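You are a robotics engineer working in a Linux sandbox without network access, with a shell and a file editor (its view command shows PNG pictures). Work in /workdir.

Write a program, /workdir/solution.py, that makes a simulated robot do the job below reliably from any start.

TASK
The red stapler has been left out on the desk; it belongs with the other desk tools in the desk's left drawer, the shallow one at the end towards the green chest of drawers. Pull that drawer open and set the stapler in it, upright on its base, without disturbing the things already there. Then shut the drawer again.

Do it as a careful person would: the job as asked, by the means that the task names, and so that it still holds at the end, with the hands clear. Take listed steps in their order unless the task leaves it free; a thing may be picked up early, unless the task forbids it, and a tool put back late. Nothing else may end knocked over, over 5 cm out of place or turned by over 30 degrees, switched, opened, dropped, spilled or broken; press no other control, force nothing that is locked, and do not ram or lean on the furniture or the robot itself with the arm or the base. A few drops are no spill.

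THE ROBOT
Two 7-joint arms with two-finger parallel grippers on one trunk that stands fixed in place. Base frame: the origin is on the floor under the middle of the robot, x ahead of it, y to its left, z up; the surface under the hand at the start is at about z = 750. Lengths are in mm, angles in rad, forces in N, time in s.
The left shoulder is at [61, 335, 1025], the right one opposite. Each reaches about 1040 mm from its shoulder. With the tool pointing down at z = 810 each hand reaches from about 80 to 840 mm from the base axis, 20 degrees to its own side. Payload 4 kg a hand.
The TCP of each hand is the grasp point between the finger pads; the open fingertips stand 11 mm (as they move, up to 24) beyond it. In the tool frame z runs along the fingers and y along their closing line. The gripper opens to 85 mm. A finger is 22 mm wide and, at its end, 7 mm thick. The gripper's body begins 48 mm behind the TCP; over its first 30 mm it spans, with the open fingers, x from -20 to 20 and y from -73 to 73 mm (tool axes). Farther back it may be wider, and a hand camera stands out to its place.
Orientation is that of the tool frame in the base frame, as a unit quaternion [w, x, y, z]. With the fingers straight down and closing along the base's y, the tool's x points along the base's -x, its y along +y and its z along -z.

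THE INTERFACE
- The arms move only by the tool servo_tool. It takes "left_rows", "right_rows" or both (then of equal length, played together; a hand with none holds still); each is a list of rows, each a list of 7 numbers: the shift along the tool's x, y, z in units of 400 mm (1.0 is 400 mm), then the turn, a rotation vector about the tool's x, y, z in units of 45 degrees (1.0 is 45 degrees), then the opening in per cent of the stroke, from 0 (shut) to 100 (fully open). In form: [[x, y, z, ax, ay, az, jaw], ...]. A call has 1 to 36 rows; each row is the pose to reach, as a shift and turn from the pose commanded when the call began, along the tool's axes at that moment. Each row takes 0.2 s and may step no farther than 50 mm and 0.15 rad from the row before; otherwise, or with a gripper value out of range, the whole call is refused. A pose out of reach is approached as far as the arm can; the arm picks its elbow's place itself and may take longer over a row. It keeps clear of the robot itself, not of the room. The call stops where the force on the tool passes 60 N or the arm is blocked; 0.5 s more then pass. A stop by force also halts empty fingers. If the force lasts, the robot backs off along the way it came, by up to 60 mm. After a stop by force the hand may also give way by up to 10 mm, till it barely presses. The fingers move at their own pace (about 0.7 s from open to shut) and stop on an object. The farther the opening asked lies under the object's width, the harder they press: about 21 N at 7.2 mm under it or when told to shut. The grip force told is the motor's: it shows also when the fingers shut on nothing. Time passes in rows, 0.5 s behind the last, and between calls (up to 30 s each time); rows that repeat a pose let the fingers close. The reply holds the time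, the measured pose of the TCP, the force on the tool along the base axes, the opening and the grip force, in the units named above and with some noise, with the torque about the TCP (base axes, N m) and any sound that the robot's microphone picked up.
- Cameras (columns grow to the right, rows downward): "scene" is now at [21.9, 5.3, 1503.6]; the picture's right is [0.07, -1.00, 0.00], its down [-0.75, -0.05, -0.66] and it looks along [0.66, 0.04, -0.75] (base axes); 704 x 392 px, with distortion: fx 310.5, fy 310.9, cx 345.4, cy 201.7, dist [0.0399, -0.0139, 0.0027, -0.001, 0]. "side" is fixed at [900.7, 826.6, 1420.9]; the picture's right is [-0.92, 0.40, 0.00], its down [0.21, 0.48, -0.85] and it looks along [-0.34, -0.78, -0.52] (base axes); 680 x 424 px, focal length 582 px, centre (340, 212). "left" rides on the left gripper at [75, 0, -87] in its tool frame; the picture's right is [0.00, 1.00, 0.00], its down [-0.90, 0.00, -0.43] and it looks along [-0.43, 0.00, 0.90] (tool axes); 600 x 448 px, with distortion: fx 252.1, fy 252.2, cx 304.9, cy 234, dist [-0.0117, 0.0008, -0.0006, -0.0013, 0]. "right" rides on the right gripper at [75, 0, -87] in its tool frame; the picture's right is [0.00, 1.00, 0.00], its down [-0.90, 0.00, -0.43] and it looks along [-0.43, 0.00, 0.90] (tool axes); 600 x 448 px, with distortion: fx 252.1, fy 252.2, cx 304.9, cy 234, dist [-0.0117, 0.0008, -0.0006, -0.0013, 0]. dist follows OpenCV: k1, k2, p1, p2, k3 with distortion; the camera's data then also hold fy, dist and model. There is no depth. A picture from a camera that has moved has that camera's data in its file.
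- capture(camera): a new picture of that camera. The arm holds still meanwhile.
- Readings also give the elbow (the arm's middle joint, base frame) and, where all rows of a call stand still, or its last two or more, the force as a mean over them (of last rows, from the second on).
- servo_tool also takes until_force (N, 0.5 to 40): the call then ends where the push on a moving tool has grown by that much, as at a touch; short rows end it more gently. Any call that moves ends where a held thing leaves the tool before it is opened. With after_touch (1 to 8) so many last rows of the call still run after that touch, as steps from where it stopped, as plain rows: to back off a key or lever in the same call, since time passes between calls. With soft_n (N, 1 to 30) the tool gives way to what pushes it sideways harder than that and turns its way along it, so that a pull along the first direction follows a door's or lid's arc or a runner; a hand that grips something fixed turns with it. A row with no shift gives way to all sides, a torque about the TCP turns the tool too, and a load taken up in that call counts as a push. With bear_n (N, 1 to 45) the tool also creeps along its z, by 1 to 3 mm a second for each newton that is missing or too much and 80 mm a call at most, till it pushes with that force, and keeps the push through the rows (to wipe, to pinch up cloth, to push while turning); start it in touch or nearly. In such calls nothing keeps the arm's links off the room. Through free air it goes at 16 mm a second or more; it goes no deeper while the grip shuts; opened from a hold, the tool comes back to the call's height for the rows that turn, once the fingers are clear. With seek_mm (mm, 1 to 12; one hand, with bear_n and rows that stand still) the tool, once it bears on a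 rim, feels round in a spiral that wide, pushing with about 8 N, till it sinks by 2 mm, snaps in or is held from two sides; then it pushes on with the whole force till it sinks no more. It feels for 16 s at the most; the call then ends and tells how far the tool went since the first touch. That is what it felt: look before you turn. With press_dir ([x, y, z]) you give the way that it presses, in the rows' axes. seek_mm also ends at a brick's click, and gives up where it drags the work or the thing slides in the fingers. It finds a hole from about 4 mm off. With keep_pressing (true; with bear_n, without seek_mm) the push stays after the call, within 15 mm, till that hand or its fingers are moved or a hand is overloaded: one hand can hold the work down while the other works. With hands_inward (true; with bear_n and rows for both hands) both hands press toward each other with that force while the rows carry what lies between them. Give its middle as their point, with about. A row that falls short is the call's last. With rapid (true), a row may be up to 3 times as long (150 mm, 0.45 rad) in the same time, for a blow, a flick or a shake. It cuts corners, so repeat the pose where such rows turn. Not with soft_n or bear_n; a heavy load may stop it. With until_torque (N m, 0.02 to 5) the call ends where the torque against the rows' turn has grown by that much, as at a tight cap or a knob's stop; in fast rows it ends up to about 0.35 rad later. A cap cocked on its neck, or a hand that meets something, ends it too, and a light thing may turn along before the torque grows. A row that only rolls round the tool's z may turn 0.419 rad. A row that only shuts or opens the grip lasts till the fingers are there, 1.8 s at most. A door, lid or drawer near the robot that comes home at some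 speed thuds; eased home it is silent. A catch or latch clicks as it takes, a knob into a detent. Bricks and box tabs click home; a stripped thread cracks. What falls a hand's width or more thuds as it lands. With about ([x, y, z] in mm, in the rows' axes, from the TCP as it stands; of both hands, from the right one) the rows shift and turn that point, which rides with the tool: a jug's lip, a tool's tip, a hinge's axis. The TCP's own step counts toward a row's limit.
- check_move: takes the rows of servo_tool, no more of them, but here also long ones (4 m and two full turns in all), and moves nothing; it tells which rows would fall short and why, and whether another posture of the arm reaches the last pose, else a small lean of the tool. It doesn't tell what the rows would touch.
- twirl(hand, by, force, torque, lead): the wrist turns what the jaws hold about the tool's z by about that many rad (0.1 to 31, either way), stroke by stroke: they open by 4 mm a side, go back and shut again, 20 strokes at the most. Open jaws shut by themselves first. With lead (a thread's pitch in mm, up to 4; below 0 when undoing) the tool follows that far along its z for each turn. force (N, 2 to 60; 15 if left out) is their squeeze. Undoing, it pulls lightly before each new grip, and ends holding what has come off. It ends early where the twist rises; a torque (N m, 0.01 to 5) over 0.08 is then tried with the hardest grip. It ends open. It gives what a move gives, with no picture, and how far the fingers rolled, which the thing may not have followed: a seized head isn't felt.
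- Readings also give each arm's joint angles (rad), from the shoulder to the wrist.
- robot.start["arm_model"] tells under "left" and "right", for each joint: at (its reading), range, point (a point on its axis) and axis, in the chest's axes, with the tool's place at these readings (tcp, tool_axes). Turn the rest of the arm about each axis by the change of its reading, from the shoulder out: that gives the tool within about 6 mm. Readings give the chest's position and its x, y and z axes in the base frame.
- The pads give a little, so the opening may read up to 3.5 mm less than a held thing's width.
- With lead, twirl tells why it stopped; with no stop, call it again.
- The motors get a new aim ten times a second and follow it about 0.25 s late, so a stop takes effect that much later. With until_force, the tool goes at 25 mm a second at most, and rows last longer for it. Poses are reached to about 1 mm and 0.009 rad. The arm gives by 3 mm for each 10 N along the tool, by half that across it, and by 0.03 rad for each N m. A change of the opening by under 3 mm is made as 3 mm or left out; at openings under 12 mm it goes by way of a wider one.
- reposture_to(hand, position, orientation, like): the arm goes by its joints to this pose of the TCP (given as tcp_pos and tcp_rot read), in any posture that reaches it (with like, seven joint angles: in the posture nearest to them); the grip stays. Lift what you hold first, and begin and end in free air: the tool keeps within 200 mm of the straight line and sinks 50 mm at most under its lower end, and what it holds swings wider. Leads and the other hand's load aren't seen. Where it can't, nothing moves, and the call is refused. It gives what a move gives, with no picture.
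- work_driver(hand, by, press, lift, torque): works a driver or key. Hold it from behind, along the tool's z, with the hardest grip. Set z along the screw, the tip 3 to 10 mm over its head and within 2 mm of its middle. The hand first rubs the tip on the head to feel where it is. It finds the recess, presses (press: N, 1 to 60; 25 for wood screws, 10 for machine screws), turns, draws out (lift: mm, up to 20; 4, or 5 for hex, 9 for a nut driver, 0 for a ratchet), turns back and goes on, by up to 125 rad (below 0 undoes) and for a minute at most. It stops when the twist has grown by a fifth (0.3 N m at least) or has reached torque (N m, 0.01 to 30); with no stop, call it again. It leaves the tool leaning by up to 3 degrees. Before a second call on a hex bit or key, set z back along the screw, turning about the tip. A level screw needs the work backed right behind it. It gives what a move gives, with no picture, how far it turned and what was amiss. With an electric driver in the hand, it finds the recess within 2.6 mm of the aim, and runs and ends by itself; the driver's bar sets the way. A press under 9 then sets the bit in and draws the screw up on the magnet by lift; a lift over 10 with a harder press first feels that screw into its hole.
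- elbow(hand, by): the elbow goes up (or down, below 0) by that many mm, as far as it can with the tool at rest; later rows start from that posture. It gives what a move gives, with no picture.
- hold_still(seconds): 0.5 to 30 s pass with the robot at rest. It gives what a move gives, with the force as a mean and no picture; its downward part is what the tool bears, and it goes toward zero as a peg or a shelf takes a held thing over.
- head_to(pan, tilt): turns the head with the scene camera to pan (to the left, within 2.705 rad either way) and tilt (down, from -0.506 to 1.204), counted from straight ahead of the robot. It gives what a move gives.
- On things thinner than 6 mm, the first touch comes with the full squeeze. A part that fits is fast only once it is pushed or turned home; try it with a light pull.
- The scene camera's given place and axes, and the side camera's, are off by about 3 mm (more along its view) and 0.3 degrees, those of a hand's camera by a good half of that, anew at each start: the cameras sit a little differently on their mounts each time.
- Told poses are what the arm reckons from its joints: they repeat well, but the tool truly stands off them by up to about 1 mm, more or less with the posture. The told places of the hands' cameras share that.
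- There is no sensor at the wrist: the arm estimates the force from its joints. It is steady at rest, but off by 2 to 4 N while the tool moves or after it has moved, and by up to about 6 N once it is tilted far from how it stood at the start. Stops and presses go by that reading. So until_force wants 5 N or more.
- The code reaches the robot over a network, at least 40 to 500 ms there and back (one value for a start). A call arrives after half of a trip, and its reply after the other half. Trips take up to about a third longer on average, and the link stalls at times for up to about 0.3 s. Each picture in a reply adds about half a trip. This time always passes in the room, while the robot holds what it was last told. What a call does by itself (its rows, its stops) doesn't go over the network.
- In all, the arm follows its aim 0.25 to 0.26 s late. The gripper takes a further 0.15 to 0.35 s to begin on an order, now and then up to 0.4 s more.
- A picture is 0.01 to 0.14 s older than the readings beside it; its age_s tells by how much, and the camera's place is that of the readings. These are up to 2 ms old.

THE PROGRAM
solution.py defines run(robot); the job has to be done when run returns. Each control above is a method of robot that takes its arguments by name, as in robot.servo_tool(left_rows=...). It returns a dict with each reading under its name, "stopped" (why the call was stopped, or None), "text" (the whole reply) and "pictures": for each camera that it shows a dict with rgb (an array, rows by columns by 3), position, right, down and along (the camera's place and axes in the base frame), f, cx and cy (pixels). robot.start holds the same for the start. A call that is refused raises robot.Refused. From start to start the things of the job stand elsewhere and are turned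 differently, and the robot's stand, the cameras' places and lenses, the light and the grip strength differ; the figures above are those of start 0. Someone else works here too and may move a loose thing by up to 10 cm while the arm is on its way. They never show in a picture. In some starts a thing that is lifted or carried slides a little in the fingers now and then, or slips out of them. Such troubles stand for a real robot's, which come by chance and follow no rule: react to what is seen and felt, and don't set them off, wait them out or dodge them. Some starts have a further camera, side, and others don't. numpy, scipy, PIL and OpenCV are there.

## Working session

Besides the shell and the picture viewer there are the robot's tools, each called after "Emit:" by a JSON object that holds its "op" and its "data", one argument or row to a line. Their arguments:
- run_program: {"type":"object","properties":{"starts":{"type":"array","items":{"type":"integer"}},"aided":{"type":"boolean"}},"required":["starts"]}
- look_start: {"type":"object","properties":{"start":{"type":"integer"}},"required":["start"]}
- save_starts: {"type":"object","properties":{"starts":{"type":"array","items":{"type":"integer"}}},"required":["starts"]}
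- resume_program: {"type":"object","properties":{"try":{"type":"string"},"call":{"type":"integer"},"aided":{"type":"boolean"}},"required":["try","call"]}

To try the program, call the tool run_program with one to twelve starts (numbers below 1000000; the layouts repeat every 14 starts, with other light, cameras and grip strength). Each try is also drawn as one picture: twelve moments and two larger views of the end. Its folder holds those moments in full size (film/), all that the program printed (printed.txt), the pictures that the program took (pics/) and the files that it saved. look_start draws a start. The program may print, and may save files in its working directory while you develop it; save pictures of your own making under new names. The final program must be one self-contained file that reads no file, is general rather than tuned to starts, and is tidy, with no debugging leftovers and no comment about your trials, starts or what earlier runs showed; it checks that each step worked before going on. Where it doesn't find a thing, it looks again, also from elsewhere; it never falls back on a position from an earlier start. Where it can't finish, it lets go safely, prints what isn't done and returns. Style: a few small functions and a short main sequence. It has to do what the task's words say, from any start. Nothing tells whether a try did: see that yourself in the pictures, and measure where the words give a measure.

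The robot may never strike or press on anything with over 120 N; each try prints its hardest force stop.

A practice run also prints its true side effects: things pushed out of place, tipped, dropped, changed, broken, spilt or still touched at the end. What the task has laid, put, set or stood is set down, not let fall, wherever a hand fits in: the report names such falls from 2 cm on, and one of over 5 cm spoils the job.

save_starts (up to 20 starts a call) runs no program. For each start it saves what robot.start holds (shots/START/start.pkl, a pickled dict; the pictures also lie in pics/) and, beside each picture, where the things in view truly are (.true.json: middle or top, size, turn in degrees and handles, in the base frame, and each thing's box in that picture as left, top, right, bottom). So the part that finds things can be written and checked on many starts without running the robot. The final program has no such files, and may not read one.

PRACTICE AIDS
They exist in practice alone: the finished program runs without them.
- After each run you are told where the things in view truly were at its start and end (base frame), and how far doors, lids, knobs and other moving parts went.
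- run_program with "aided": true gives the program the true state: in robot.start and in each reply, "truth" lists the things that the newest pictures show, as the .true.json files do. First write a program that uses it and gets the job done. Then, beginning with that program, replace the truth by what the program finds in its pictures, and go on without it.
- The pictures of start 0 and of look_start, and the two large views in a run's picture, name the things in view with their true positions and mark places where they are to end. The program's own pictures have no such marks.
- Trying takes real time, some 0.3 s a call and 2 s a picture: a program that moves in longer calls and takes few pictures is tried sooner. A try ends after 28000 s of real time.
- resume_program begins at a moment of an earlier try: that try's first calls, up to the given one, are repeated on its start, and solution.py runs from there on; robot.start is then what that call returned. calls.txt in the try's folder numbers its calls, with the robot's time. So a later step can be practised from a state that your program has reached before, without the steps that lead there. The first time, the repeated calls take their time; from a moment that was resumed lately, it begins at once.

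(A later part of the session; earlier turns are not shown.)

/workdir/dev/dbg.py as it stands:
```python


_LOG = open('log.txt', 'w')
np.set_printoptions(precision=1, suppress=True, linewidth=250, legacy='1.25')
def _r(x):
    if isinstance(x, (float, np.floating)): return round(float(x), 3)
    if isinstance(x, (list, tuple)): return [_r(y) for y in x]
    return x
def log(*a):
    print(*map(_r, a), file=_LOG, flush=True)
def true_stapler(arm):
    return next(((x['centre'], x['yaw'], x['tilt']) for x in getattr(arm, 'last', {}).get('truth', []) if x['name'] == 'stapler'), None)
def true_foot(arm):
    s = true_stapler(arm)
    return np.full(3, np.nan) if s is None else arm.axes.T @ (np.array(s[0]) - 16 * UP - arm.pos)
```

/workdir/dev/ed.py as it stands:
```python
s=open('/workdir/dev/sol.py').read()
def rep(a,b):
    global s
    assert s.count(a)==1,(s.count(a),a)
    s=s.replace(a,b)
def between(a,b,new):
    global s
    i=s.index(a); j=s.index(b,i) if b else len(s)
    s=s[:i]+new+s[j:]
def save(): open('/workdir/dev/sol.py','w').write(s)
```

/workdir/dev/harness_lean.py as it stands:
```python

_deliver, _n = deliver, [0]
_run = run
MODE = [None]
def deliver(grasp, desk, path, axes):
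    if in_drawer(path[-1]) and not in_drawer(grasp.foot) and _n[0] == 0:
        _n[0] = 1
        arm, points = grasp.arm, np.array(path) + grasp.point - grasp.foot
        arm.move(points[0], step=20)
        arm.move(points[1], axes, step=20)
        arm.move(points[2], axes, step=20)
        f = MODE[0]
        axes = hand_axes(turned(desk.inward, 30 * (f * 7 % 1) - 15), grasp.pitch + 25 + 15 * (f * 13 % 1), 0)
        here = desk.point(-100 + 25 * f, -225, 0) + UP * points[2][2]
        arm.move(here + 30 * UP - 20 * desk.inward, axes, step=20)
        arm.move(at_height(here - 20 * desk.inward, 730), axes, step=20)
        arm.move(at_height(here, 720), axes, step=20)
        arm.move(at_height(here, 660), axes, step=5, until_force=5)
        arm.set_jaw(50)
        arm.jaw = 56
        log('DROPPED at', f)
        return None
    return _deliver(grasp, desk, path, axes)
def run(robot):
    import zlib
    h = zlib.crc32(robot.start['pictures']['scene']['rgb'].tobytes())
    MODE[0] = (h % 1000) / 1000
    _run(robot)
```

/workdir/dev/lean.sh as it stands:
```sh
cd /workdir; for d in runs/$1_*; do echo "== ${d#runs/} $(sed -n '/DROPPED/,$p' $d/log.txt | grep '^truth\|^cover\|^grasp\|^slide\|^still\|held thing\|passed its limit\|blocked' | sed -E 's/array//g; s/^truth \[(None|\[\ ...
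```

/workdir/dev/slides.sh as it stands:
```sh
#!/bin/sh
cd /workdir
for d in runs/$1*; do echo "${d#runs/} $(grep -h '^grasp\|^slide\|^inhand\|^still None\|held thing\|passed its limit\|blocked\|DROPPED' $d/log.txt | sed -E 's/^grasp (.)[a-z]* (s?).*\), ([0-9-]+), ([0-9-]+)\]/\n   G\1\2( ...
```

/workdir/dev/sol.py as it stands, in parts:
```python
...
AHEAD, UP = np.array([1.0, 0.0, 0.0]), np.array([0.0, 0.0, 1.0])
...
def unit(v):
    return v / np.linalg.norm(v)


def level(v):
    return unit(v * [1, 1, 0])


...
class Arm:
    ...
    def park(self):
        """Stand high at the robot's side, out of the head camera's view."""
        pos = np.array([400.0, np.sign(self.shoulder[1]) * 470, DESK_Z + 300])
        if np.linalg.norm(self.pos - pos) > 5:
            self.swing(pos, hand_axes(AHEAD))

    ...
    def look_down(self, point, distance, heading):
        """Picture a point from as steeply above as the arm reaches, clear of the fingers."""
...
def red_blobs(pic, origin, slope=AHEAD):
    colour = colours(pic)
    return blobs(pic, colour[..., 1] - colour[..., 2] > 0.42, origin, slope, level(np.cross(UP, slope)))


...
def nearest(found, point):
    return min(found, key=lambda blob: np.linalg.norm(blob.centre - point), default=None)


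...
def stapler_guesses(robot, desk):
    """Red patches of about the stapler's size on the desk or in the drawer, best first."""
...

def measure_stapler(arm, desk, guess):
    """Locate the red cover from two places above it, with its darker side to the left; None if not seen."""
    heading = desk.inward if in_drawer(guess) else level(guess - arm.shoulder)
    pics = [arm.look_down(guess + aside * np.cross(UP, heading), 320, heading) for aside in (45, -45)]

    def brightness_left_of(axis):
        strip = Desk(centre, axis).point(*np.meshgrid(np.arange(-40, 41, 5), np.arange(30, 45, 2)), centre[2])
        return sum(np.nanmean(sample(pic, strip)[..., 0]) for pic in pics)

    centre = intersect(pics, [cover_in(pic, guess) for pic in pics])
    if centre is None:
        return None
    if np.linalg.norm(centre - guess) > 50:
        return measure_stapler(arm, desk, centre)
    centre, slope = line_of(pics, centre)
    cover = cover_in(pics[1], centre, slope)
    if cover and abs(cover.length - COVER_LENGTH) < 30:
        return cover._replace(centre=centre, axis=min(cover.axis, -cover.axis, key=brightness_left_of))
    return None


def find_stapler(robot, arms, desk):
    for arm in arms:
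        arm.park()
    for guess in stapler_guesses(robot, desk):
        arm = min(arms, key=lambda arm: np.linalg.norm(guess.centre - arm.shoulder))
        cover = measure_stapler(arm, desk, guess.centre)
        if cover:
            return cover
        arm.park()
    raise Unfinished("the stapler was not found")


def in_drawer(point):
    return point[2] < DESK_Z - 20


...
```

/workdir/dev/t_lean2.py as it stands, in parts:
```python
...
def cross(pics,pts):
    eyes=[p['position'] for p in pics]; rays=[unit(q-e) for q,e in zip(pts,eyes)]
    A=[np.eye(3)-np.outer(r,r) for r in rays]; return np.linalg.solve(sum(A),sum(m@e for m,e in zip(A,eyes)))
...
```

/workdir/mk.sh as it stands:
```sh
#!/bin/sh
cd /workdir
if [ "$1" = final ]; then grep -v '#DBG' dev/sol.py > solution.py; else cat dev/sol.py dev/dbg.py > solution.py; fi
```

```bash
cd /workdir/dev && python3 - <<'E'
from ed import *
rep('''def measure_stapler(arm, desk, guess):
    """Locate the red cover from two places above it, with its darker side to the left; None if not seen."""
    heading = desk.inward if in_drawer(guess) else level(guess - arm.shoulder)
    pics = [arm.look_down(guess + aside * np.cross(UP, heading), 320, heading) for aside in (45, -45)]
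''','''def measure_stapler(arm, desk, guess, slant=0):
    """Locate the red cover from two places above it, with its darker side to the left; None if not seen."""
    heading = desk.inward if in_drawer(guess) else level(guess - arm.shoulder)
    pics = [arm.look_down(guess + aside * np.cross(UP, heading), 320, unit(heading + slant * UP))
            for aside in (45, -45)]
''')
rep('return measure_stapler(arm, desk, centre)','return measure_stapler(arm, desk, centre, slant)')
rep('''    for guess in stapler_guesses(robot, desk):
        arm = min(arms, key=lambda arm: np.linalg.norm(guess.centre - arm.shoulder))
        cover = measure_stapler(arm, desk, guess.centre)
        if cover:
            return cover
        arm.park()
''','''    for slant in (0, 0.6):
        for guess in stapler_guesses(robot, desk):
            arm = min(arms, key=lambda arm: np.linalg.norm(guess.centre - arm.shoulder))
            cover = measure_stapler(arm, desk, guess.centre, slant)
            if cover:
                return cover
            arm.park()
''')
save()
E
cd .. && sed 's/grasp.pitch + 25 + 15/max(grasp.pitch, 12) + 27 + 12/' dev/harness_lean.py > /tmp/h.py && cat dev/sol.py dev/dbg.py /tmp/h.py > solution.py
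```

```text
(no output)
```

Emit:
{"op": "run_program", "data": {
  "starts": [54,220,208,206,201,55],
  "aided": true
}}

```text
start 54: the program ran to its end; ended at 244 s after 121 calls; force stops 0; side effects: none; picture: runs/029_start54/film.png
truly, at the start (base frame, mm): desk left drawer middle [955.0, 157.0, 633.0], slid to 0.0 (shut 0.0, open 380.0); stapler middle [830.0, -215.0, 766.0], turned -11.0 degrees
truly, at the end (base frame, mm): desk left drawer middle [955.0, 157.0, 633.0], slid to -0.0 (shut 0.0, open 380.0); stapler middle [903.0, -81.0, 623.0], turned 1.0 degrees; stapler arm middle [904.0, -81.0, 648.0], turned to -0.0 degrees (shut 0.0, open 9.0)
truly, parts that move: desk left drawer slides from 0 (shut) to 380 (open) mm: 0 at the start, 0 to 326.3 on the way, -0 at the end; stapler arm turns from 0 (shut) to 9 (open) degrees: -0 at the start, -0 to 3.4 on the way, -0 at the end; notebook cover turns from 0 (shut) to 175 (open) degrees: -0 at the start, -0 to -0 on the way, -0 at the end; hole punch lever turns from 0 (shut) to 16 (open) degrees: -0 at the start, -0 to -0 on the way, -0 at the end; desk right drawer slides from 0 (shut) to 380 (open) mm: 0 at the start, 0 to 0 on the way, 0 at the end
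The stapler stands in the drawer, and the drawer is shut.

start 220: the program ran to its end; ended at 252 s after 132 calls; force stops 0; side effects: none; picture: runs/029_start220/film.png
truly, at the start (base frame, mm): desk left drawer middle [928.0, -140.0, 633.0], slid to 0.0 (shut 0.0, open 380.0); stapler middle [798.0, -44.0, 766.0], turned -145.0 degrees; stapler arm middle [797.0, -45.0, 791.0], turned to -0.0 degrees (shut 0.0, open 9.0)
truly, at the end (base frame, mm): desk left drawer middle [928.0, -140.0, 633.0], slid to -0.0 (shut 0.0, open 380.0); stapler middle [728.0, -273.0, 623.0], turned 135.0 degrees; pen middle [627.0, -603.0, 755.0], turned -65.0 degrees; coaster middle [523.0, -707.0, 753.0], turned -135.0 degrees; pencil middle [599.0, -660.0, 754.0], turned -53.0 degrees; stapler arm middle [727.0, -272.0, 648.0], turned to -0.0 degrees (shut 0.0, open 9.0)
truly, parts that move: desk left drawer slides from 0 (shut) to 380 (open) mm: 0 at the start, 0 to 333.9 on the way, -0 at the end; stapler arm turns from 0 (shut) to 9 (open) degrees: -0 at the start, -0 to 4.7 on the way, -0 at the end; notebook cover turns from 0 (shut) to 175 (open) degrees: -0 at the start, -0 to -0 on the way, -0 at the end; hole punch lever turns from 0 (shut) to 16 (open) degrees: -0 at the start, -0 to -0 on the way, -0 at the end
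The stapler stands in the drawer, and the drawer is shut.

start 208: the program ran to its end; ended at 197 s after 125 calls; force stops 0; side effects: none; picture: runs/029_start208/film.png
truly, at the start (base frame, mm): desk left drawer middle [955.0, 157.0, 633.0], slid to 0.0 (shut 0.0, open 380.0); stapler middle [830.0, -215.0, 766.0], turned -11.0 degrees; stapler arm middle [831.0, -215.0, 791.0], turned to -0.0 degrees (shut 0.0, open 9.0)
truly, at the end (base frame, mm): desk left drawer middle [955.0, 157.0, 633.0], slid to 0.0 (shut 0.0, open 380.0); stapler middle [918.0, -69.0, 623.0], turned 1.0 degrees; stapler arm middle [919.0, -69.0, 648.0], turned to -0.0 degrees (shut 0.0, open 9.0)
truly, parts that move: desk left drawer slides from 0 (shut) to 380 (open) mm: 0 at the start, 0 to 336.7 on the way, 0 at the end; stapler arm turns from 0 (shut) to 9 (open) degrees: -0 at the start, -0 to 0.7 on the way, -0 at the end; notebook cover turns from 0 (shut) to 175 (open) degrees: -0 at the start, -0 to -0 on the way, -0 at the end; hole punch lever turns from 0 (shut) to 16 (open) degrees: -0 at the start, -0 to -0 on the way, -0 at the end; desk right drawer slides from 0 (shut) to 380 (open) mm: 0 at the start, 0 to 0 on the way, 0 at the end
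The stapler stands in the drawer, and the drawer is shut.

start 206: the program ran to its end; ended at 195 s after 99 calls; force stops 0; side effects: none; picture: runs/029_start206/film.png
truly, at the start (base frame, mm): desk left drawer middle [928.0, -140.0, 633.0], slid to 0.0 (shut 0.0, open 380.0); stapler middle [798.0, -44.0, 766.0], turned -145.0 degrees; stapler arm middle [797.0, -45.0, 791.0], turned to -0.0 degrees (shut 0.0, open 9.0)
truly, at the end (base frame, mm): desk left drawer middle [928.0, -140.0, 633.0], slid to 0.0 (shut 0.0, open 380.0); stapler middle [730.0, -283.0, 623.0], turned 135.0 degrees; pen middle [627.0, -603.0, 755.0], turned -65.0 degrees; coaster middle [523.0, -707.0, 753.0], turned -135.0 degrees; pencil middle [599.0, -660.0, 754.0], turned -53.0 degrees
truly, parts that move: desk left drawer slides from 0 (shut) to 380 (open) mm: 0 at the start, 0 to 341 on the way, 0 at the end; stapler arm turns from 0 (shut) to 9 (open) degrees: -0 at the start, -0 to -0 on the way, -0 at the end; notebook cover turns from 0 (shut) to 175 (open) degrees: -0 at the start, -0 to -0 on the way, -0 at the end; hole punch lever turns from 0 (shut) to 16 (open) degrees: -0 at the start, -0 to -0 on the way, -0 at the end
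The stapler stands in the drawer, and the drawer is shut.

start 201: the program ran to its end; ended at 191 s after 99 calls; force stops 0; side effects: none; picture: runs/029_start201/film.png
truly, at the start (base frame, mm): desk left drawer middle [964.0, -246.0, 633.0], slid to 0.0 (shut 0.0, open 380.0); stapler middle [693.0, -328.0, 766.0], turned -165.0 degrees; stapler arm middle [692.0, -328.0, 791.0], turned to -0.0 degrees (shut 0.0, open 9.0); pen middle [708.0, -664.0, 755.0], turned -65.0 degrees
truly, at the end (base frame, mm): desk left drawer middle [964.0, -246.0, 633.0], slid to 0.0 (shut 0.0, open 380.0); stapler middle [764.0, -387.0, 623.0], turned 137.0 degrees; stapler arm middle [763.0, -386.0, 648.0], turned to -0.0 degrees (shut 0.0, open 9.0)
truly, parts that move: desk left drawer slides from 0 (shut) to 380 (open) mm: 0 at the start, 0 to 341 on the way, 0 at the end; stapler arm turns from 0 (shut) to 9 (open) degrees: -0 at the start, -0 to 4.1 on the way, -0 at the end; notebook cover turns from 0 (shut) to 175 (open) degrees: -0 at the start, -0 to -0 on the way, -0 at the end; hole punch lever turns from 0 (shut) to 16 (open) degrees: -0 at the start, -0 to -0 on the way, -0 at the end
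The stapler stands in the drawer, and the drawer is shut.

start 55: the program ran to its end; ended at 242 s after 118 calls; force stops 0; side effects: none; picture: runs/029_start55/film.png
truly, at the start (base frame, mm): desk left drawer middle [964.0, -175.0, 633.0], slid to 0.0 (shut 0.0, open 380.0); stapler middle [723.0, -259.0, 766.0], turned -64.0 degrees; stapler arm middle [724.0, -261.0, 791.0], turned to -0.0 degrees (shut 0.0, open 9.0)
truly, at the end (base frame, mm): desk left drawer middle [964.0, -175.0, 633.0], slid to 0.0 (shut 0.0, open 380.0); stapler middle [773.0, -309.0, 623.0], turned -44.0 degrees; pen middle [674.0, -627.0, 755.0], turned -65.0 degrees; coaster middle [559.0, -742.0, 753.0], turned -135.0 degrees; pencil middle [646.0, -684.0, 754.0], turned -53.0 degrees; stapler arm middle [774.0, -310.0, 648.0], turned to -0.0 degrees (shut 0.0, open 9.0)
truly, parts that move: desk left drawer slides from 0 (shut) to 380 (open) mm: 0 at the start, 0 to 338.6 on the way, 0 at the end; stapler arm turns from 0 (shut) to 9 (open) degrees: -0 at the start, -0 to 2.9 on the way, -0 at the end; notebook cover turns from 0 (shut) to 175 (open) degrees: -0 at the start, -0 to -0 on the way, -0 at the end; hole punch lever turns from 0 (shut) to 16 (open) degrees: -0 at the start, -0 to -0 on the way, -0 at the end
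The stapler stands in the drawer, and the drawer is shut.
```

```bash
cd /workdir && sh dev/lean.sh 029 | cut -c1-230; ./mk.sh final; grep -n 'log(\|DBG\|true_' solution.py; awk 'length>120{print FILENAME": "FNR}' solution.py; wc -l solution.py; sed -n '/^def cover_in/,/^def in_drawer/p;/^def end_in_hand/,/^# -* the job/p' solution.py
```

```text
== 029_start201 T [[610, -202, 669], 151, 43]] tilt -39|z=699.|grasp right [0, 0]|still -8 -2 0 128 37|still -8 -1 -1 107 38|slide [0 0. 1. ] 1 [-22 3 1. ]|slide [1 0. 2] 2 [-11 3 4]|
== 029_start206 T [[562, -83, 662], 149, 35]] tilt 29|z=697|grasp right [0, 0]|still -9 -0 -1 120 35|still -9 -0 1 93 37|slide [ 0 -0. -0] 1 [-11 4 9]|slide [-0 0. 0] 0 [-3 4 10]|
== 029_start208 T [[676, -64, 668], 6, 42]] tilt 32|z=689.|grasp right [0, 0]|still -1 1 -1 141 37|still -1 0 -1 103 39|slide [ 2 0. -0] 2 [-6 -0 -5. ]|slide [-4. 0. 30] 30 [-17. 0 41]|right [583 -69 746] w 0 F [1, 1, -1] q [0, 0,
== 029_start220 T [[573, -106, 680], 128, 61]] tilt 48|z=712|grasp right [0, 0]|still -14 0 -0 100 35|still -13 -2 -1 73 33|slide [-0 -0. -0. ] 0 [-16. 2 12]|slide [-0 0. 1] 1 [-3 2 18]|
== 029_start54 T [[675, -73, 677], -4, 56]] tilt 35|z=710|grasp right [0, 0]|still -15 1 -0 115 35|still -16 -0 -1 83 35|slide [-0 -0. 0] 0 [-17 -0 6. ]|slide [-1 0. 1] 2 [-7 -0 9]|
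== 029_start55 T [[621, -143, 682], -35, 72]] tilt 64|z=695|grasp right [0, 0]|still -1 -1 -1 143 38|still -2 -1 -0 131 38|slide [-15 -0. 7] 16 [-35 0 -2]|slide [-15 -0. 9] 18 [-19 0 7]|
187:    r, g, b = cv2.split(np.log(cv2.GaussianBlur(pic["rgb"].astype(np.float32), (0, 0), 0.7) + 12))
701 solution.py
def cover_in(pic, point, slope=AHEAD):
    """The long red patch that lies nearest to a point; None if there is none."""
    return nearest([blob for blob in red_blobs(pic, point, slope) if 60 < blob.length < 230 and 10 < blob.width < 70],
                   point)


def line_of(pics, centre):
    """The cover's middle and slope: by its two ends if it is propped up on something, else level."""
    seen = [cover_in(pic, centre) for pic in pics]
    if centre[2] > ground(centre)[2] + COVER_HEIGHT + 16 and all(seen):
        ends = [intersect(pics, [blob._replace(centre=end_of(blob, way)) for blob in seen])
                for way in (seen[0].axis, -seen[0].axis)]
        if all(end is not None for end in ends):
            return sum(ends) / 2, unit(ends[0] - ends[1])
    return centre, AHEAD


def measure_stapler(arm, desk, guess, slant=0):
    """Locate the red cover from two places above it, with its darker side to the left; None if not seen."""
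    heading = desk.inward if in_drawer(guess) else level(guess - arm.shoulder)
    pics = [arm.look_down(guess + aside * np.cross(UP, heading), 320, unit(heading + slant * UP))
            for aside in (45, -45)]

    def brightness_left_of(axis):
        strip = Desk(centre, axis).point(*np.meshgrid(np.arange(-40, 41, 5), np.arange(30, 45, 2)), centre[2])
        return sum(np.nanmean(sample(pic, strip)[..., 0]) for pic in pics)

    centre = intersect(pics, [cover_in(pic, guess) for pic in pics])
    if centre is None:
        return None
    if np.linalg.norm(centre - guess) > 50:
        return measure_stapler(arm, desk, centre, slant)
    centre, slope = line_of(pics, centre)
    cover = cover_in(pics[1], centre, slope)
    if cover and abs(cover.length - COVER_LENGTH) < 30:
        return cover._replace(centre=centre, axis=min(cover.axis, -cover.axis, key=brightness_left_of))
    return None


def find_stapler(robot, arms, desk):
    for arm in arms:
        arm.park()
    for slant in (0, 0.6):
        for guess in stapler_guesses(robot, desk):
            arm = min(arms, key=lambda arm: np.linalg.norm(guess.centre - arm.shoulder))
            cover = measure_stapler(arm, desk, guess.centre, slant)
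            if cover:
                return cover
            arm.park()
    raise Unfinished("the stapler was not found")


def in_drawer(point):
def end_in_hand(grasp):
    """The held cover's far end in the tool's axes, its distance judged by its width; NaN if not seen."""
    arm, axis = grasp.arm, grasp.arm.axes @ grasp.axes.T @ grasp.axis
    pic = arm.picture()
    seen, eye = cover_in(pic, arm.pos, axis), pic["position"]
    if seen is None:
        return np.full(3, np.nan)
    return arm.axes.T @ (eye + (end_of(seen, axis) - eye) * COVER_WIDTH / seen.width - arm.pos)


def plan_carry(grasp, desk, floor):
    """The way for the stapler's foot, ending where it is to stand, and the hand's axes on it.

    If this grip does not suit the drawer, the way leads to a place on the desk that allows a better one.
    """
    suits = grasp.pitch <= 30 and abs(grasp.roll) <= 12
    spot = find_spot(desk, floor, grasp.pitch, grasp.roll / 2) if suits else None
    near = desk.point(90, np.clip(desk.depth_left(grasp.arm.shoulder)[1], -300, 100), DESK_Z)
    place, heading = spot or (near, level(grasp.axis))
    height = grasp.foot[2] + abs(grasp.axis[2]) * COVER_LENGTH / 2 + LIFT
    if in_drawer(place) == in_drawer(grasp.foot):
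        way = [at_height(place, height)]
    elif in_drawer(place):
        way = [desk.point(70, desk.depth_left(place)[1], height), at_height(place, height), place + 45 * UP]
    else:
        clear = desk.point(-170, desk.depth_left(grasp.foot)[1], height)
        way = [clear, at_height(clear, DESK_Z + 45), place + 45 * UP]
    return [grasp.foot + LIFT * UP, *way, place], hand_axes(heading, grasp.pitch, grasp.roll / 2)


def deliver(grasp, desk, path, axes):
    """Carry the stapler along the path and feel it down; return where it came to rest, or None.

    A slide in the fingers is allowed for; before the desk's edge, a long one ends the way for a new grip.
    """
    arm, (*way, place) = grasp.arm, path
    foot, gripped, slide = grasp.axes.T @ (grasp.foot - grasp.point), end_in_hand(grasp), np.zeros(3)
    for point, turn in zip(way, [arm.axes] + [axes] * len(way)):
        if arm.move(point - turn @ (foot + slide), turn, step=20) or not arm.holds(COVER_WIDTH):
            return None
        slide = np.nan_to_num(end_in_hand(grasp) - gripped) * [1, 0, 1]
        if np.linalg.norm(slide) > 10 and in_drawer(place) and desk.depth_left(point)[0] > 0:
            place = at_height(arm.pos + turn @ (foot + slide), DESK_Z)
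            break
    goal = place - turn @ (foot + slide)
    arm.feel(goal - 2 * UP, turn, 5, 6)
    return place if arm.holds(COVER_WIDTH) and arm.pos[2] < goal[2] + 42 else None


def let_go(arm):
    if arm.jaw == 0:
        arm.set_jaw(56)
    arm.move(arm.pos - 55 * arm.axes[:, 2])


def move_stapler(grasp, desk, floor):
    """Pick the stapler up and set it down; return where, or None. If the way is blocked, put it back."""
    arm, place = grasp.arm, None
    if grip(grasp):
        path, axes = plan_carry(grasp, desk, floor)
        place = deliver(grasp, desk, path, axes)
        if place is None and arm.holds(COVER_WIDTH):
            deliver(grasp, desk, [at_height(arm.pos, path[0][2]), path[0], grasp.foot], grasp.axes)
    let_go(arm)
    arm.go(at_height(arm.pos, max(arm.pos[2], DESK_Z + 110)))
    return place


def stow_stapler(robot, arms, desk, floor):
    """Look and act in turns, until the stapler has been set down in the drawer and is seen standing there."""
    cover = find_stapler(robot, arms, desk)
    for _ in range(10):
        grasp = plan_grasp(arms, desk, cover)
        if grasp is None:
            if stands(cover) and in_drawer(cover.centre):
                return
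            cover = find_stapler(robot, arms, desk)
            continue
        for arm in arms:
            if arm is not grasp.arm:
                arm.park()
        place = stand_up(grasp, cover) if on_side(cover) else move_stapler(grasp, desk, floor)
        guess = (grasp.foot if place is None else place) + COVER_HEIGHT * UP
        cover = measure_stapler(grasp.arm, desk, guess) or find_stapler(robot, arms, desk)
        if place is not None and in_drawer(place) and stands(cover) and np.linalg.norm(cover.centre - guess) < 35:
            return
    raise Unfinished("the stapler could not be set upright into the drawer")


# ---------------------------------------------------------------- the job
```

```bash
cd /workdir/dev && python3 - <<'E'
from ed import *
rep('''    """Locate the red cover from two places above it, with its darker side to the left; None if not seen."""
''','''    """Locate the red cover from two places above it, or with a slant from before it; None if not seen.

    The axis is given with the cover's darker side to its left.
    """
''')
rep('''    return nearest([blob for blob in red_blobs(pic, point, slope) if 60 < blob.length < 230 and 10 < blob.width < 70],
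                   point)
''','''    found = red_blobs(pic, point, slope)
    return nearest([blob for blob in found if 60 < blob.length < 230 and 10 < blob.width < 70], point)
''')
save()
E
cd .. && ./mk.sh
```

```text
(no output)
```

Emit:
{"op": "run_program", "data": {
  "starts": [224,225,226,227,228,229,230,231,232,233,234,235]
}}

```text
start 224: the program ran to its end; ended at 150 s after 70 calls; force stops 0; side effects: none; picture: runs/030_start224/film.png
truly, at the start (base frame, mm): desk left drawer middle [893.0, -175.0, 633.0], slid to 0.0 (shut 0.0, open 380.0); stapler middle [788.0, -326.0, 766.0], turned -144.0 degrees; stapler arm middle [787.0, -327.0, 791.0], turned to -0.0 degrees (shut 0.0, open 9.0)
truly, at the end (base frame, mm): desk left drawer middle [893.0, -175.0, 633.0], slid to 0.0 (shut 0.0, open 380.0); stapler middle [706.0, -312.0, 623.0], turned 134.0 degrees; pen middle [598.0, -633.0, 755.0], turned -65.0 degrees; pencil middle [569.0, -689.0, 754.0], turned -53.0 degrees; coaster middle [488.0, -742.0, 753.0], turned -135.0 degrees; stapler arm middle [705.0, -311.0, 648.0], turned to -0.0 degrees (shut 0.0, open 9.0)
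truly, parts that move: desk left drawer slides from 0 (shut) to 380 (open) mm: 0 at the start, 0 to 338.5 on the way, 0 at the end; stapler arm turns from 0 (shut) to 9 (open) degrees: -0 at the start, -0 to 0.2 on the way, -0 at the end; notebook cover turns from 0 (shut) to 175 (open) degrees: -0 at the start, -0 to -0 on the way, -0 at the end; hole punch lever turns from 0 (shut) to 16 (open) degrees: -0 at the start, -0 to -0 on the way, -0 at the end
The stapler stands in the drawer, and the drawer is shut.

start 225: the program ran to its end; ended at 141 s after 69 calls; force stops 0; side effects: none; picture: runs/030_start225/film.png
truly, at the start (base frame, mm): desk left drawer middle [964.0, -246.0, 633.0], slid to 0.0 (shut 0.0, open 380.0); stapler middle [784.0, -199.0, 766.0], turned -148.0 degrees; stapler arm middle [783.0, -199.0, 791.0], turned to -0.0 degrees (shut 0.0, open 9.0)
truly, at the end (base frame, mm): desk left drawer middle [964.0, -246.0, 633.0], slid to 0.0 (shut 0.0, open 380.0); stapler middle [777.0, -381.0, 623.0], turned 135.0 degrees; stapler arm middle [776.0, -380.0, 648.0], turned to -0.0 degrees (shut 0.0, open 9.0)
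truly, parts that move: desk left drawer slides from 0 (shut) to 380 (open) mm: 0 at the start, 0 to 330.4 on the way, 0 at the end; stapler arm turns from 0 (shut) to 9 (open) degrees: -0 at the start, -0 to 0.1 on the way, -0 at the end; notebook cover turns from 0 (shut) to 175 (open) degrees: -0 at the start, -0 to -0 on the way, -0 at the end; hole punch lever turns from 0 (shut) to 16 (open) degrees: -0 at the start, -0 to -0 on the way, -0 at the end
The stapler stands in the drawer, and the drawer is shut.

start 226: the program ran to its end; ended at 165 s after 69 calls; force stops 0; side effects: none; picture: runs/030_start226/film.png
truly, at the start (base frame, mm): desk left drawer middle [928.0, -210.0, 633.0], slid to 0.0 (shut 0.0, open 380.0); stapler middle [806.0, -147.0, 766.0], turned -48.0 degrees; stapler arm middle [807.0, -148.0, 791.0], turned to -0.0 degrees (shut 0.0, open 9.0)
truly, at the end (base frame, mm): desk left drawer middle [928.0, -210.0, 633.0], slid to 0.0 (shut 0.0, open 380.0); stapler middle [742.0, -358.0, 623.0], turned -45.0 degrees; pen middle [640.0, -626.0, 755.0], turned -65.0 degrees; pencil middle [612.0, -682.0, 754.0], turned -53.0 degrees; coaster middle [523.0, -778.0, 753.0], turned -135.0 degrees
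truly, parts that move: desk left drawer slides from 0 (shut) to 380 (open) mm: 0 at the start, 0 to 327.8 on the way, 0 at the end; stapler arm turns from 0 (shut) to 9 (open) degrees: -0 at the start, -0 to -0 on the way, -0 at the end; notebook cover turns from 0 (shut) to 175 (open) degrees: -0 at the start, -0 to -0 on the way, -0 at the end; hole punch lever turns from 0 (shut) to 16 (open) degrees: -0 at the start, -0 to -0 on the way, -0 at the end
The stapler stands in the drawer, and the drawer is shut.

start 227: the program ran to its end; ended at 151 s after 70 calls; force stops 0; side effects: none; picture: runs/030_start227/film.png
truly, at the start (base frame, mm): desk left drawer middle [964.0, -246.0, 633.0], slid to 0.0 (shut 0.0, open 380.0); stapler middle [693.0, -416.0, 766.0], turned 128.0 degrees; stapler arm middle [692.0, -415.0, 791.0], turned to -0.0 degrees (shut 0.0, open 9.0)
truly, at the end (base frame, mm): desk left drawer middle [964.0, -246.0, 633.0], slid to 0.0 (shut 0.0, open 380.0); stapler middle [771.0, -390.0, 623.0], turned 134.0 degrees
truly, parts that move: desk left drawer slides from 0 (shut) to 380 (open) mm: 0 at the start, 0 to 337.7 on the way, 0 at the end; stapler arm turns from 0 (shut) to 9 (open) degrees: -0 at the start, -0 to 0.6 on the way, -0 at the end; notebook cover turns from 0 (shut) to 175 (open) degrees: -0 at the start, -0 to -0 on the way, -0 at the end; hole punch lever turns from 0 (shut) to 16 (open) degrees: -0 at the start, -0 to -0 on the way, -0 at the end
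The stapler stands in the drawer, and the drawer is shut.

start 228: the program ran to its end; ended at 235 s after 131 calls; force stops 0; side effects: none; picture: runs/030_start228/film.png
truly, at the start (base frame, mm): desk left drawer middle [964.0, -175.0, 633.0], slid to 0.0 (shut 0.0, open 380.0); stapler middle [922.0, -8.0, 766.0], turned -176.0 degrees
truly, at the end (base frame, mm): desk left drawer middle [964.0, -175.0, 633.0], slid to 0.0 (shut 0.0, open 380.0); stapler middle [769.0, -314.0, 623.0], turned 135.0 degrees; pen middle [673.0, -628.0, 755.0], turned -65.0 degrees; coaster middle [559.0, -742.0, 753.0], turned -135.0 degrees; pencil middle [645.0, -684.0, 754.0], turned -53.0 degrees; stapler arm middle [768.0, -313.0, 648.0], turned to -0.0 degrees (shut 0.0, open 9.0)
truly, parts that move: desk left drawer slides from 0 (shut) to 380 (open) mm: 0 at the start, 0 to 335.6 on the way, 0 at the end; stapler arm turns from 0 (shut) to 9 (open) degrees: -0 at the start, -0 to 2.9 on the way, -0 at the end; notebook cover turns from 0 (shut) to 175 (open) degrees: -0 at the start, -0 to -0 on the way, -0 at the end; hole punch lever turns from 0 (shut) to 16 (open) degrees: -0 at the start, -0 to -0 on the way, -0 at the end
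The stapler stands in the drawer, and the drawer is shut.

start 229: the program ran to its end; ended at 147 s after 70 calls; force stops 0; side effects: none; picture: runs/030_start229/film.png
truly, at the start (base frame, mm): desk left drawer middle [964.0, -246.0, 633.0], slid to 0.0 (shut 0.0, open 380.0); stapler middle [693.0, -328.0, 766.0], turned -165.0 degrees; stapler arm middle [692.0, -328.0, 791.0], turned to -0.0 degrees (shut 0.0, open 9.0); pen middle [708.0, -664.0, 755.0], turned -65.0 degrees
truly, at the end (base frame, mm): desk left drawer middle [964.0, -246.0, 633.0], slid to 0.0 (shut 0.0, open 380.0); stapler middle [768.0, -388.0, 623.0], turned 135.0 degrees
truly, parts that move: desk left drawer slides from 0 (shut) to 380 (open) mm: 0 at the start, 0 to 337 on the way, 0 at the end; stapler arm turns from 0 (shut) to 9 (open) degrees: -0 at the start, -0 to 0.1 on the way, -0 at the end; notebook cover turns from 0 (shut) to 175 (open) degrees: -0 at the start, -0 to -0 on the way, -0 at the end; hole punch lever turns from 0 (shut) to 16 (open) degrees: -0 at the start, -0 to -0 on the way, -0 at the end
The stapler stands in the drawer, and the drawer is shut.

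start 230: the program ran to its end; ended at 169 s after 89 calls; force stops 0; side effects: none; picture: runs/030_start230/film.png
truly, at the start (base frame, mm): desk left drawer middle [928.0, -210.0, 633.0], slid to 0.0 (shut 0.0, open 380.0); stapler middle [724.0, -423.0, 766.0], turned 38.0 degrees; stapler arm middle [725.0, -422.0, 791.0], turned to -0.0 degrees (shut 0.0, open 9.0)
truly, at the end (base frame, mm): desk left drawer middle [928.0, -210.0, 633.0], slid to 0.0 (shut 0.0, open 380.0); stapler middle [738.0, -349.0, 623.0], turned -45.0 degrees; pen middle [644.0, -657.0, 755.0], turned -65.0 degrees; pencil middle [615.0, -714.0, 754.0], turned -53.0 degrees; coaster middle [523.0, -778.0, 753.0], turned -135.0 degrees
truly, parts that move: desk left drawer slides from 0 (shut) to 380 (open) mm: 0 at the start, 0 to 336.8 on the way, 0 at the end; stapler arm turns from 0 (shut) to 9 (open) degrees: -0 at the start, -0 to 0.4 on the way, -0 at the end; notebook cover turns from 0 (shut) to 175 (open) degrees: -0 at the start, -0 to -0 on the way, -0 at the end; hole punch lever turns from 0 (shut) to 16 (open) degrees: -0 at the start, -0 to -0 on the way, -0 at the end
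The stapler stands in the drawer, and the drawer is shut.

start 231: the program ran to its end; ended at 179 s after 87 calls; force stops 0; side effects: none; picture: runs/030_start231/film.png
truly, at the start (base frame, mm): desk left drawer middle [964.0, -246.0, 633.0], slid to 0.0 (shut 0.0, open 380.0); stapler middle [748.0, -175.0, 766.0], turned 45.0 degrees; stapler arm middle [749.0, -174.0, 791.0], turned to -0.0 degrees (shut 0.0, open 9.0)
truly, at the end (base frame, mm): desk left drawer middle [964.0, -246.0, 633.0], slid to 0.0 (shut 0.0, open 380.0); stapler middle [775.0, -387.0, 623.0], turned -45.0 degrees
truly, parts that move: desk left drawer slides from 0 (shut) to 380 (open) mm: 0 at the start, 0 to 337.4 on the way, 0 at the end; stapler arm turns from 0 (shut) to 9 (open) degrees: -0 at the start, -0 to 0.1 on the way, -0 at the end; notebook cover turns from 0 (shut) to 175 (open) degrees: -0 at the start, -0 to -0 on the way, -0 at the end; hole punch lever turns from 0 (shut) to 16 (open) degrees: -0 at the start, -0 to -0 on the way, -0 at the end
The stapler stands in the drawer, and the drawer is shut.

start 232: the program ran to its end; ended at 147 s after 69 calls; force stops 0; side effects: none; picture: runs/030_start232/film.png
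truly, at the start (base frame, mm): desk left drawer middle [964.0, -246.0, 633.0], slid to 0.0 (shut 0.0, open 380.0); stapler middle [837.0, -358.0, 766.0], turned -112.0 degrees; stapler arm middle [837.0, -359.0, 791.0], turned to -0.0 degrees (shut 0.0, open 9.0); pen middle [674.0, -660.0, 755.0], turned -65.0 degrees; pencil middle [646.0, -716.0, 754.0], turned -53.0 degrees
truly, at the end (base frame, mm): desk left drawer middle [964.0, -246.0, 633.0], slid to 0.0 (shut 0.0, open 380.0); stapler middle [808.0, -368.0, 623.0], turned 136.0 degrees; stapler arm middle [807.0, -367.0, 648.0], turned to -0.0 degrees (shut 0.0, open 9.0); pen middle [674.0, -660.0, 755.0], turned -65.0 degrees
truly, parts that move: desk left drawer slides from 0 (shut) to 380 (open) mm: 0 at the start, 0 to 335.6 on the way, 0 at the end; stapler arm turns from 0 (shut) to 9 (open) degrees: -0 at the start, -0 to -0 on the way, -0 at the end; notebook cover turns from 0 (shut) to 175 (open) degrees: -0 at the start, -0 to -0 on the way, -0 at the end; hole punch lever turns from 0 (shut) to 16 (open) degrees: -0 at the start, -0 to -0 on the way, -0 at the end
The stapler stands in the drawer, and the drawer is shut.

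start 233: the program ran to its end; ended at 158 s after 70 calls; force stops 0; side effects: none; picture: runs/030_start233/film.png
truly, at the start (base frame, mm): desk left drawer middle [964.0, -246.0, 633.0], slid to 0.0 (shut 0.0, open 380.0); stapler middle [638.0, -423.0, 766.0], turned -138.0 degrees; stapler arm middle [637.0, -424.0, 791.0], turned to -0.0 degrees (shut 0.0, open 9.0)
truly, at the end (base frame, mm): desk left drawer middle [964.0, -246.0, 633.0], slid to 0.0 (shut 0.0, open 380.0); stapler middle [773.0, -385.0, 623.0], turned 136.0 degrees; stapler arm middle [772.0, -384.0, 648.0], turned to -0.0 degrees (shut 0.0, open 9.0)
truly, parts that move: desk left drawer slides from 0 (shut) to 380 (open) mm: 0 at the start, 0 to 332.2 on the way, 0 at the end; stapler arm turns from 0 (shut) to 9 (open) degrees: -0 at the start, -0 to 0.5 on the way, -0 at the end; notebook cover turns from 0 (shut) to 175 (open) degrees: -0 at the start, -0 to -0 on the way, -0 at the end; hole punch lever turns from 0 (shut) to 16 (open) degrees: -0 at the start, -0 to -0 on the way, -0 at the end
The stapler stands in the drawer, and the drawer is shut.

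start 234: the program ran to its end; ended at 178 s after 70 calls; force stops 0; side effects: none; picture: runs/030_start234/film.png
truly, at the start (base frame, mm): desk left drawer middle [928.0, -140.0, 633.0], slid to 0.0 (shut 0.0, open 380.0); stapler middle [798.0, -44.0, 766.0], turned -145.0 degrees; stapler arm middle [797.0, -45.0, 791.0], turned to -0.0 degrees (shut 0.0, open 9.0)
truly, at the end (base frame, mm): desk left drawer middle [928.0, -140.0, 633.0], slid to 0.0 (shut 0.0, open 380.0); stapler middle [735.0, -281.0, 623.0], turned 135.0 degrees; pen middle [627.0, -603.0, 755.0], turned -65.0 degrees; coaster middle [523.0, -707.0, 753.0], turned -135.0 degrees; pencil middle [599.0, -660.0, 754.0], turned -53.0 degrees
truly, parts that move: desk left drawer slides from 0 (shut) to 380 (open) mm: 0 at the start, 0 to 336.5 on the way, 0 at the end; stapler arm turns from 0 (shut) to 9 (open) degrees: -0 at the start, -0 to 0.5 on the way, -0 at the end; notebook cover turns from 0 (shut) to 175 (open) degrees: -0 at the start, -0 to -0 on the way, -0 at the end; hole punch lever turns from 0 (shut) to 16 (open) degrees: -0 at the start, -0 to -0 on the way, -0 at the end
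The stapler stands in the drawer, and the drawer is shut.

start 235: the program ran to its end; ended at 140 s after 69 calls; force stops 0; side effects: none; picture: runs/030_start235/film.png
truly, at the start (base frame, mm): desk left drawer middle [964.0, -246.0, 633.0], slid to 0.0 (shut 0.0, open 380.0); stapler middle [767.0, -240.0, 766.0], turned 109.0 degrees; stapler arm middle [766.0, -239.0, 791.0], turned to -0.0 degrees (shut 0.0, open 9.0)
truly, at the end (base frame, mm): desk left drawer middle [964.0, -246.0, 633.0], slid to 0.0 (shut 0.0, open 380.0); stapler middle [773.0, -387.0, 623.0], turned 135.0 degrees; stapler arm middle [772.0, -386.0, 648.0], turned to -0.0 degrees (shut 0.0, open 9.0)
truly, parts that move: desk left drawer slides from 0 (shut) to 380 (open) mm: 0 at the start, 0 to 334.4 on the way, 0 at the end; stapler arm turns from 0 (shut) to 9 (open) degrees: -0 at the start, -0 to -0 on the way, -0 at the end; notebook cover turns from 0 (shut) to 175 (open) degrees: -0 at the start, -0 to -0 on the way, -0 at the end; hole punch lever turns from 0 (shut) to 16 (open) degrees: -0 at the start, -0 to -0 on the way, -0 at the end
The stapler stands in the drawer, and the drawer is shut.
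```

```bash
cd /workdir && ls; ls runs | tail -15; cat mk.sh; dev/slides.sh 030; grep -c 'swing refused' runs/030*/log.txt
```

```text
dev
mk.sh
pics
runs
shots
solution.py
start0
truth.py
029_start220
029_start54
029_start55
030_start224
030_start225
030_start226
030_start227
030_start228
030_start229
030_start230
030_start231
030_start232
030_start233
030_start234
030_start235
#!/bin/sh
cd /workdir
if [ "$1" = final ]; then grep -v '#DBG' dev/sol.py > solution.py; else cat dev/sol.py dev/dbg.py > solution.py; fi
030_start224     Gr(9,0) [0 0 -1] [0 0 -1] [0 0 0] [0 0 -2]  
030_start225     Gr(9,0) [0 0 0] [1 0 1] [0 0 0] [1 0 0]  
030_start226     Gr(30,0) [0 0 5] [0 0 4] [1 0 4] [0 0 3]  
030_start227     Gr(0,0) [0 0 0] [0 0 0] [0 0 0] [0 0 -1]  
030_start228     Gr(45,0) [0 0 0] [0 0 0]     Gr(0,0) [0 0 0] [0 0 19]     Gr(0,0) [-1 0 0] [0 0 0] [0 0 0]     Gr(0,0) [0 0 1] [0 0 0]  
030_start229     Gr(0,0) [0 0 0] [0 0 0] [0 0 0] [0 0 0]  
030_start230     Gr(0,0) [0 0 -1] [3 0 15]     Gr(0,0) [0 0 0] [0 0 0] [0 0 1] [0 0 1]  
030_start231     Gr(3,0) [-2 0 17]     Gr(3,0) [0 0 0] [2 0 1] [2 0 1] [3 0 0]  
030_start232     Gr(27,-6) [0 0 0] [0 0 3] [1 0 2] [0 0 2]  
030_start233     Gr(0,0) [0 0 0] [0 0 -1] [0 0 0] [0 0 -1]  
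030_start234     Gr(18,0) [1 0 0] [0 0 0] [0 0 0] [0 0 0]  
030_start235     Gr(21,0) [0 0 4] [0 0 4] [0 0 4] [0 0 4]  
runs/030_start224/log.txt:0
runs/030_start225/log.txt:0
runs/030_start226/log.txt:0
runs/030_start227/log.txt:0
runs/030_start228/log.txt:0
runs/030_start229/log.txt:0
runs/030_start230/log.txt:0
runs/030_start231/log.txt:0
runs/030_start232/log.txt:0
runs/030_start233/log.txt:0
runs/030_start234/log.txt:0
runs/030_start235/log.txt:0
```

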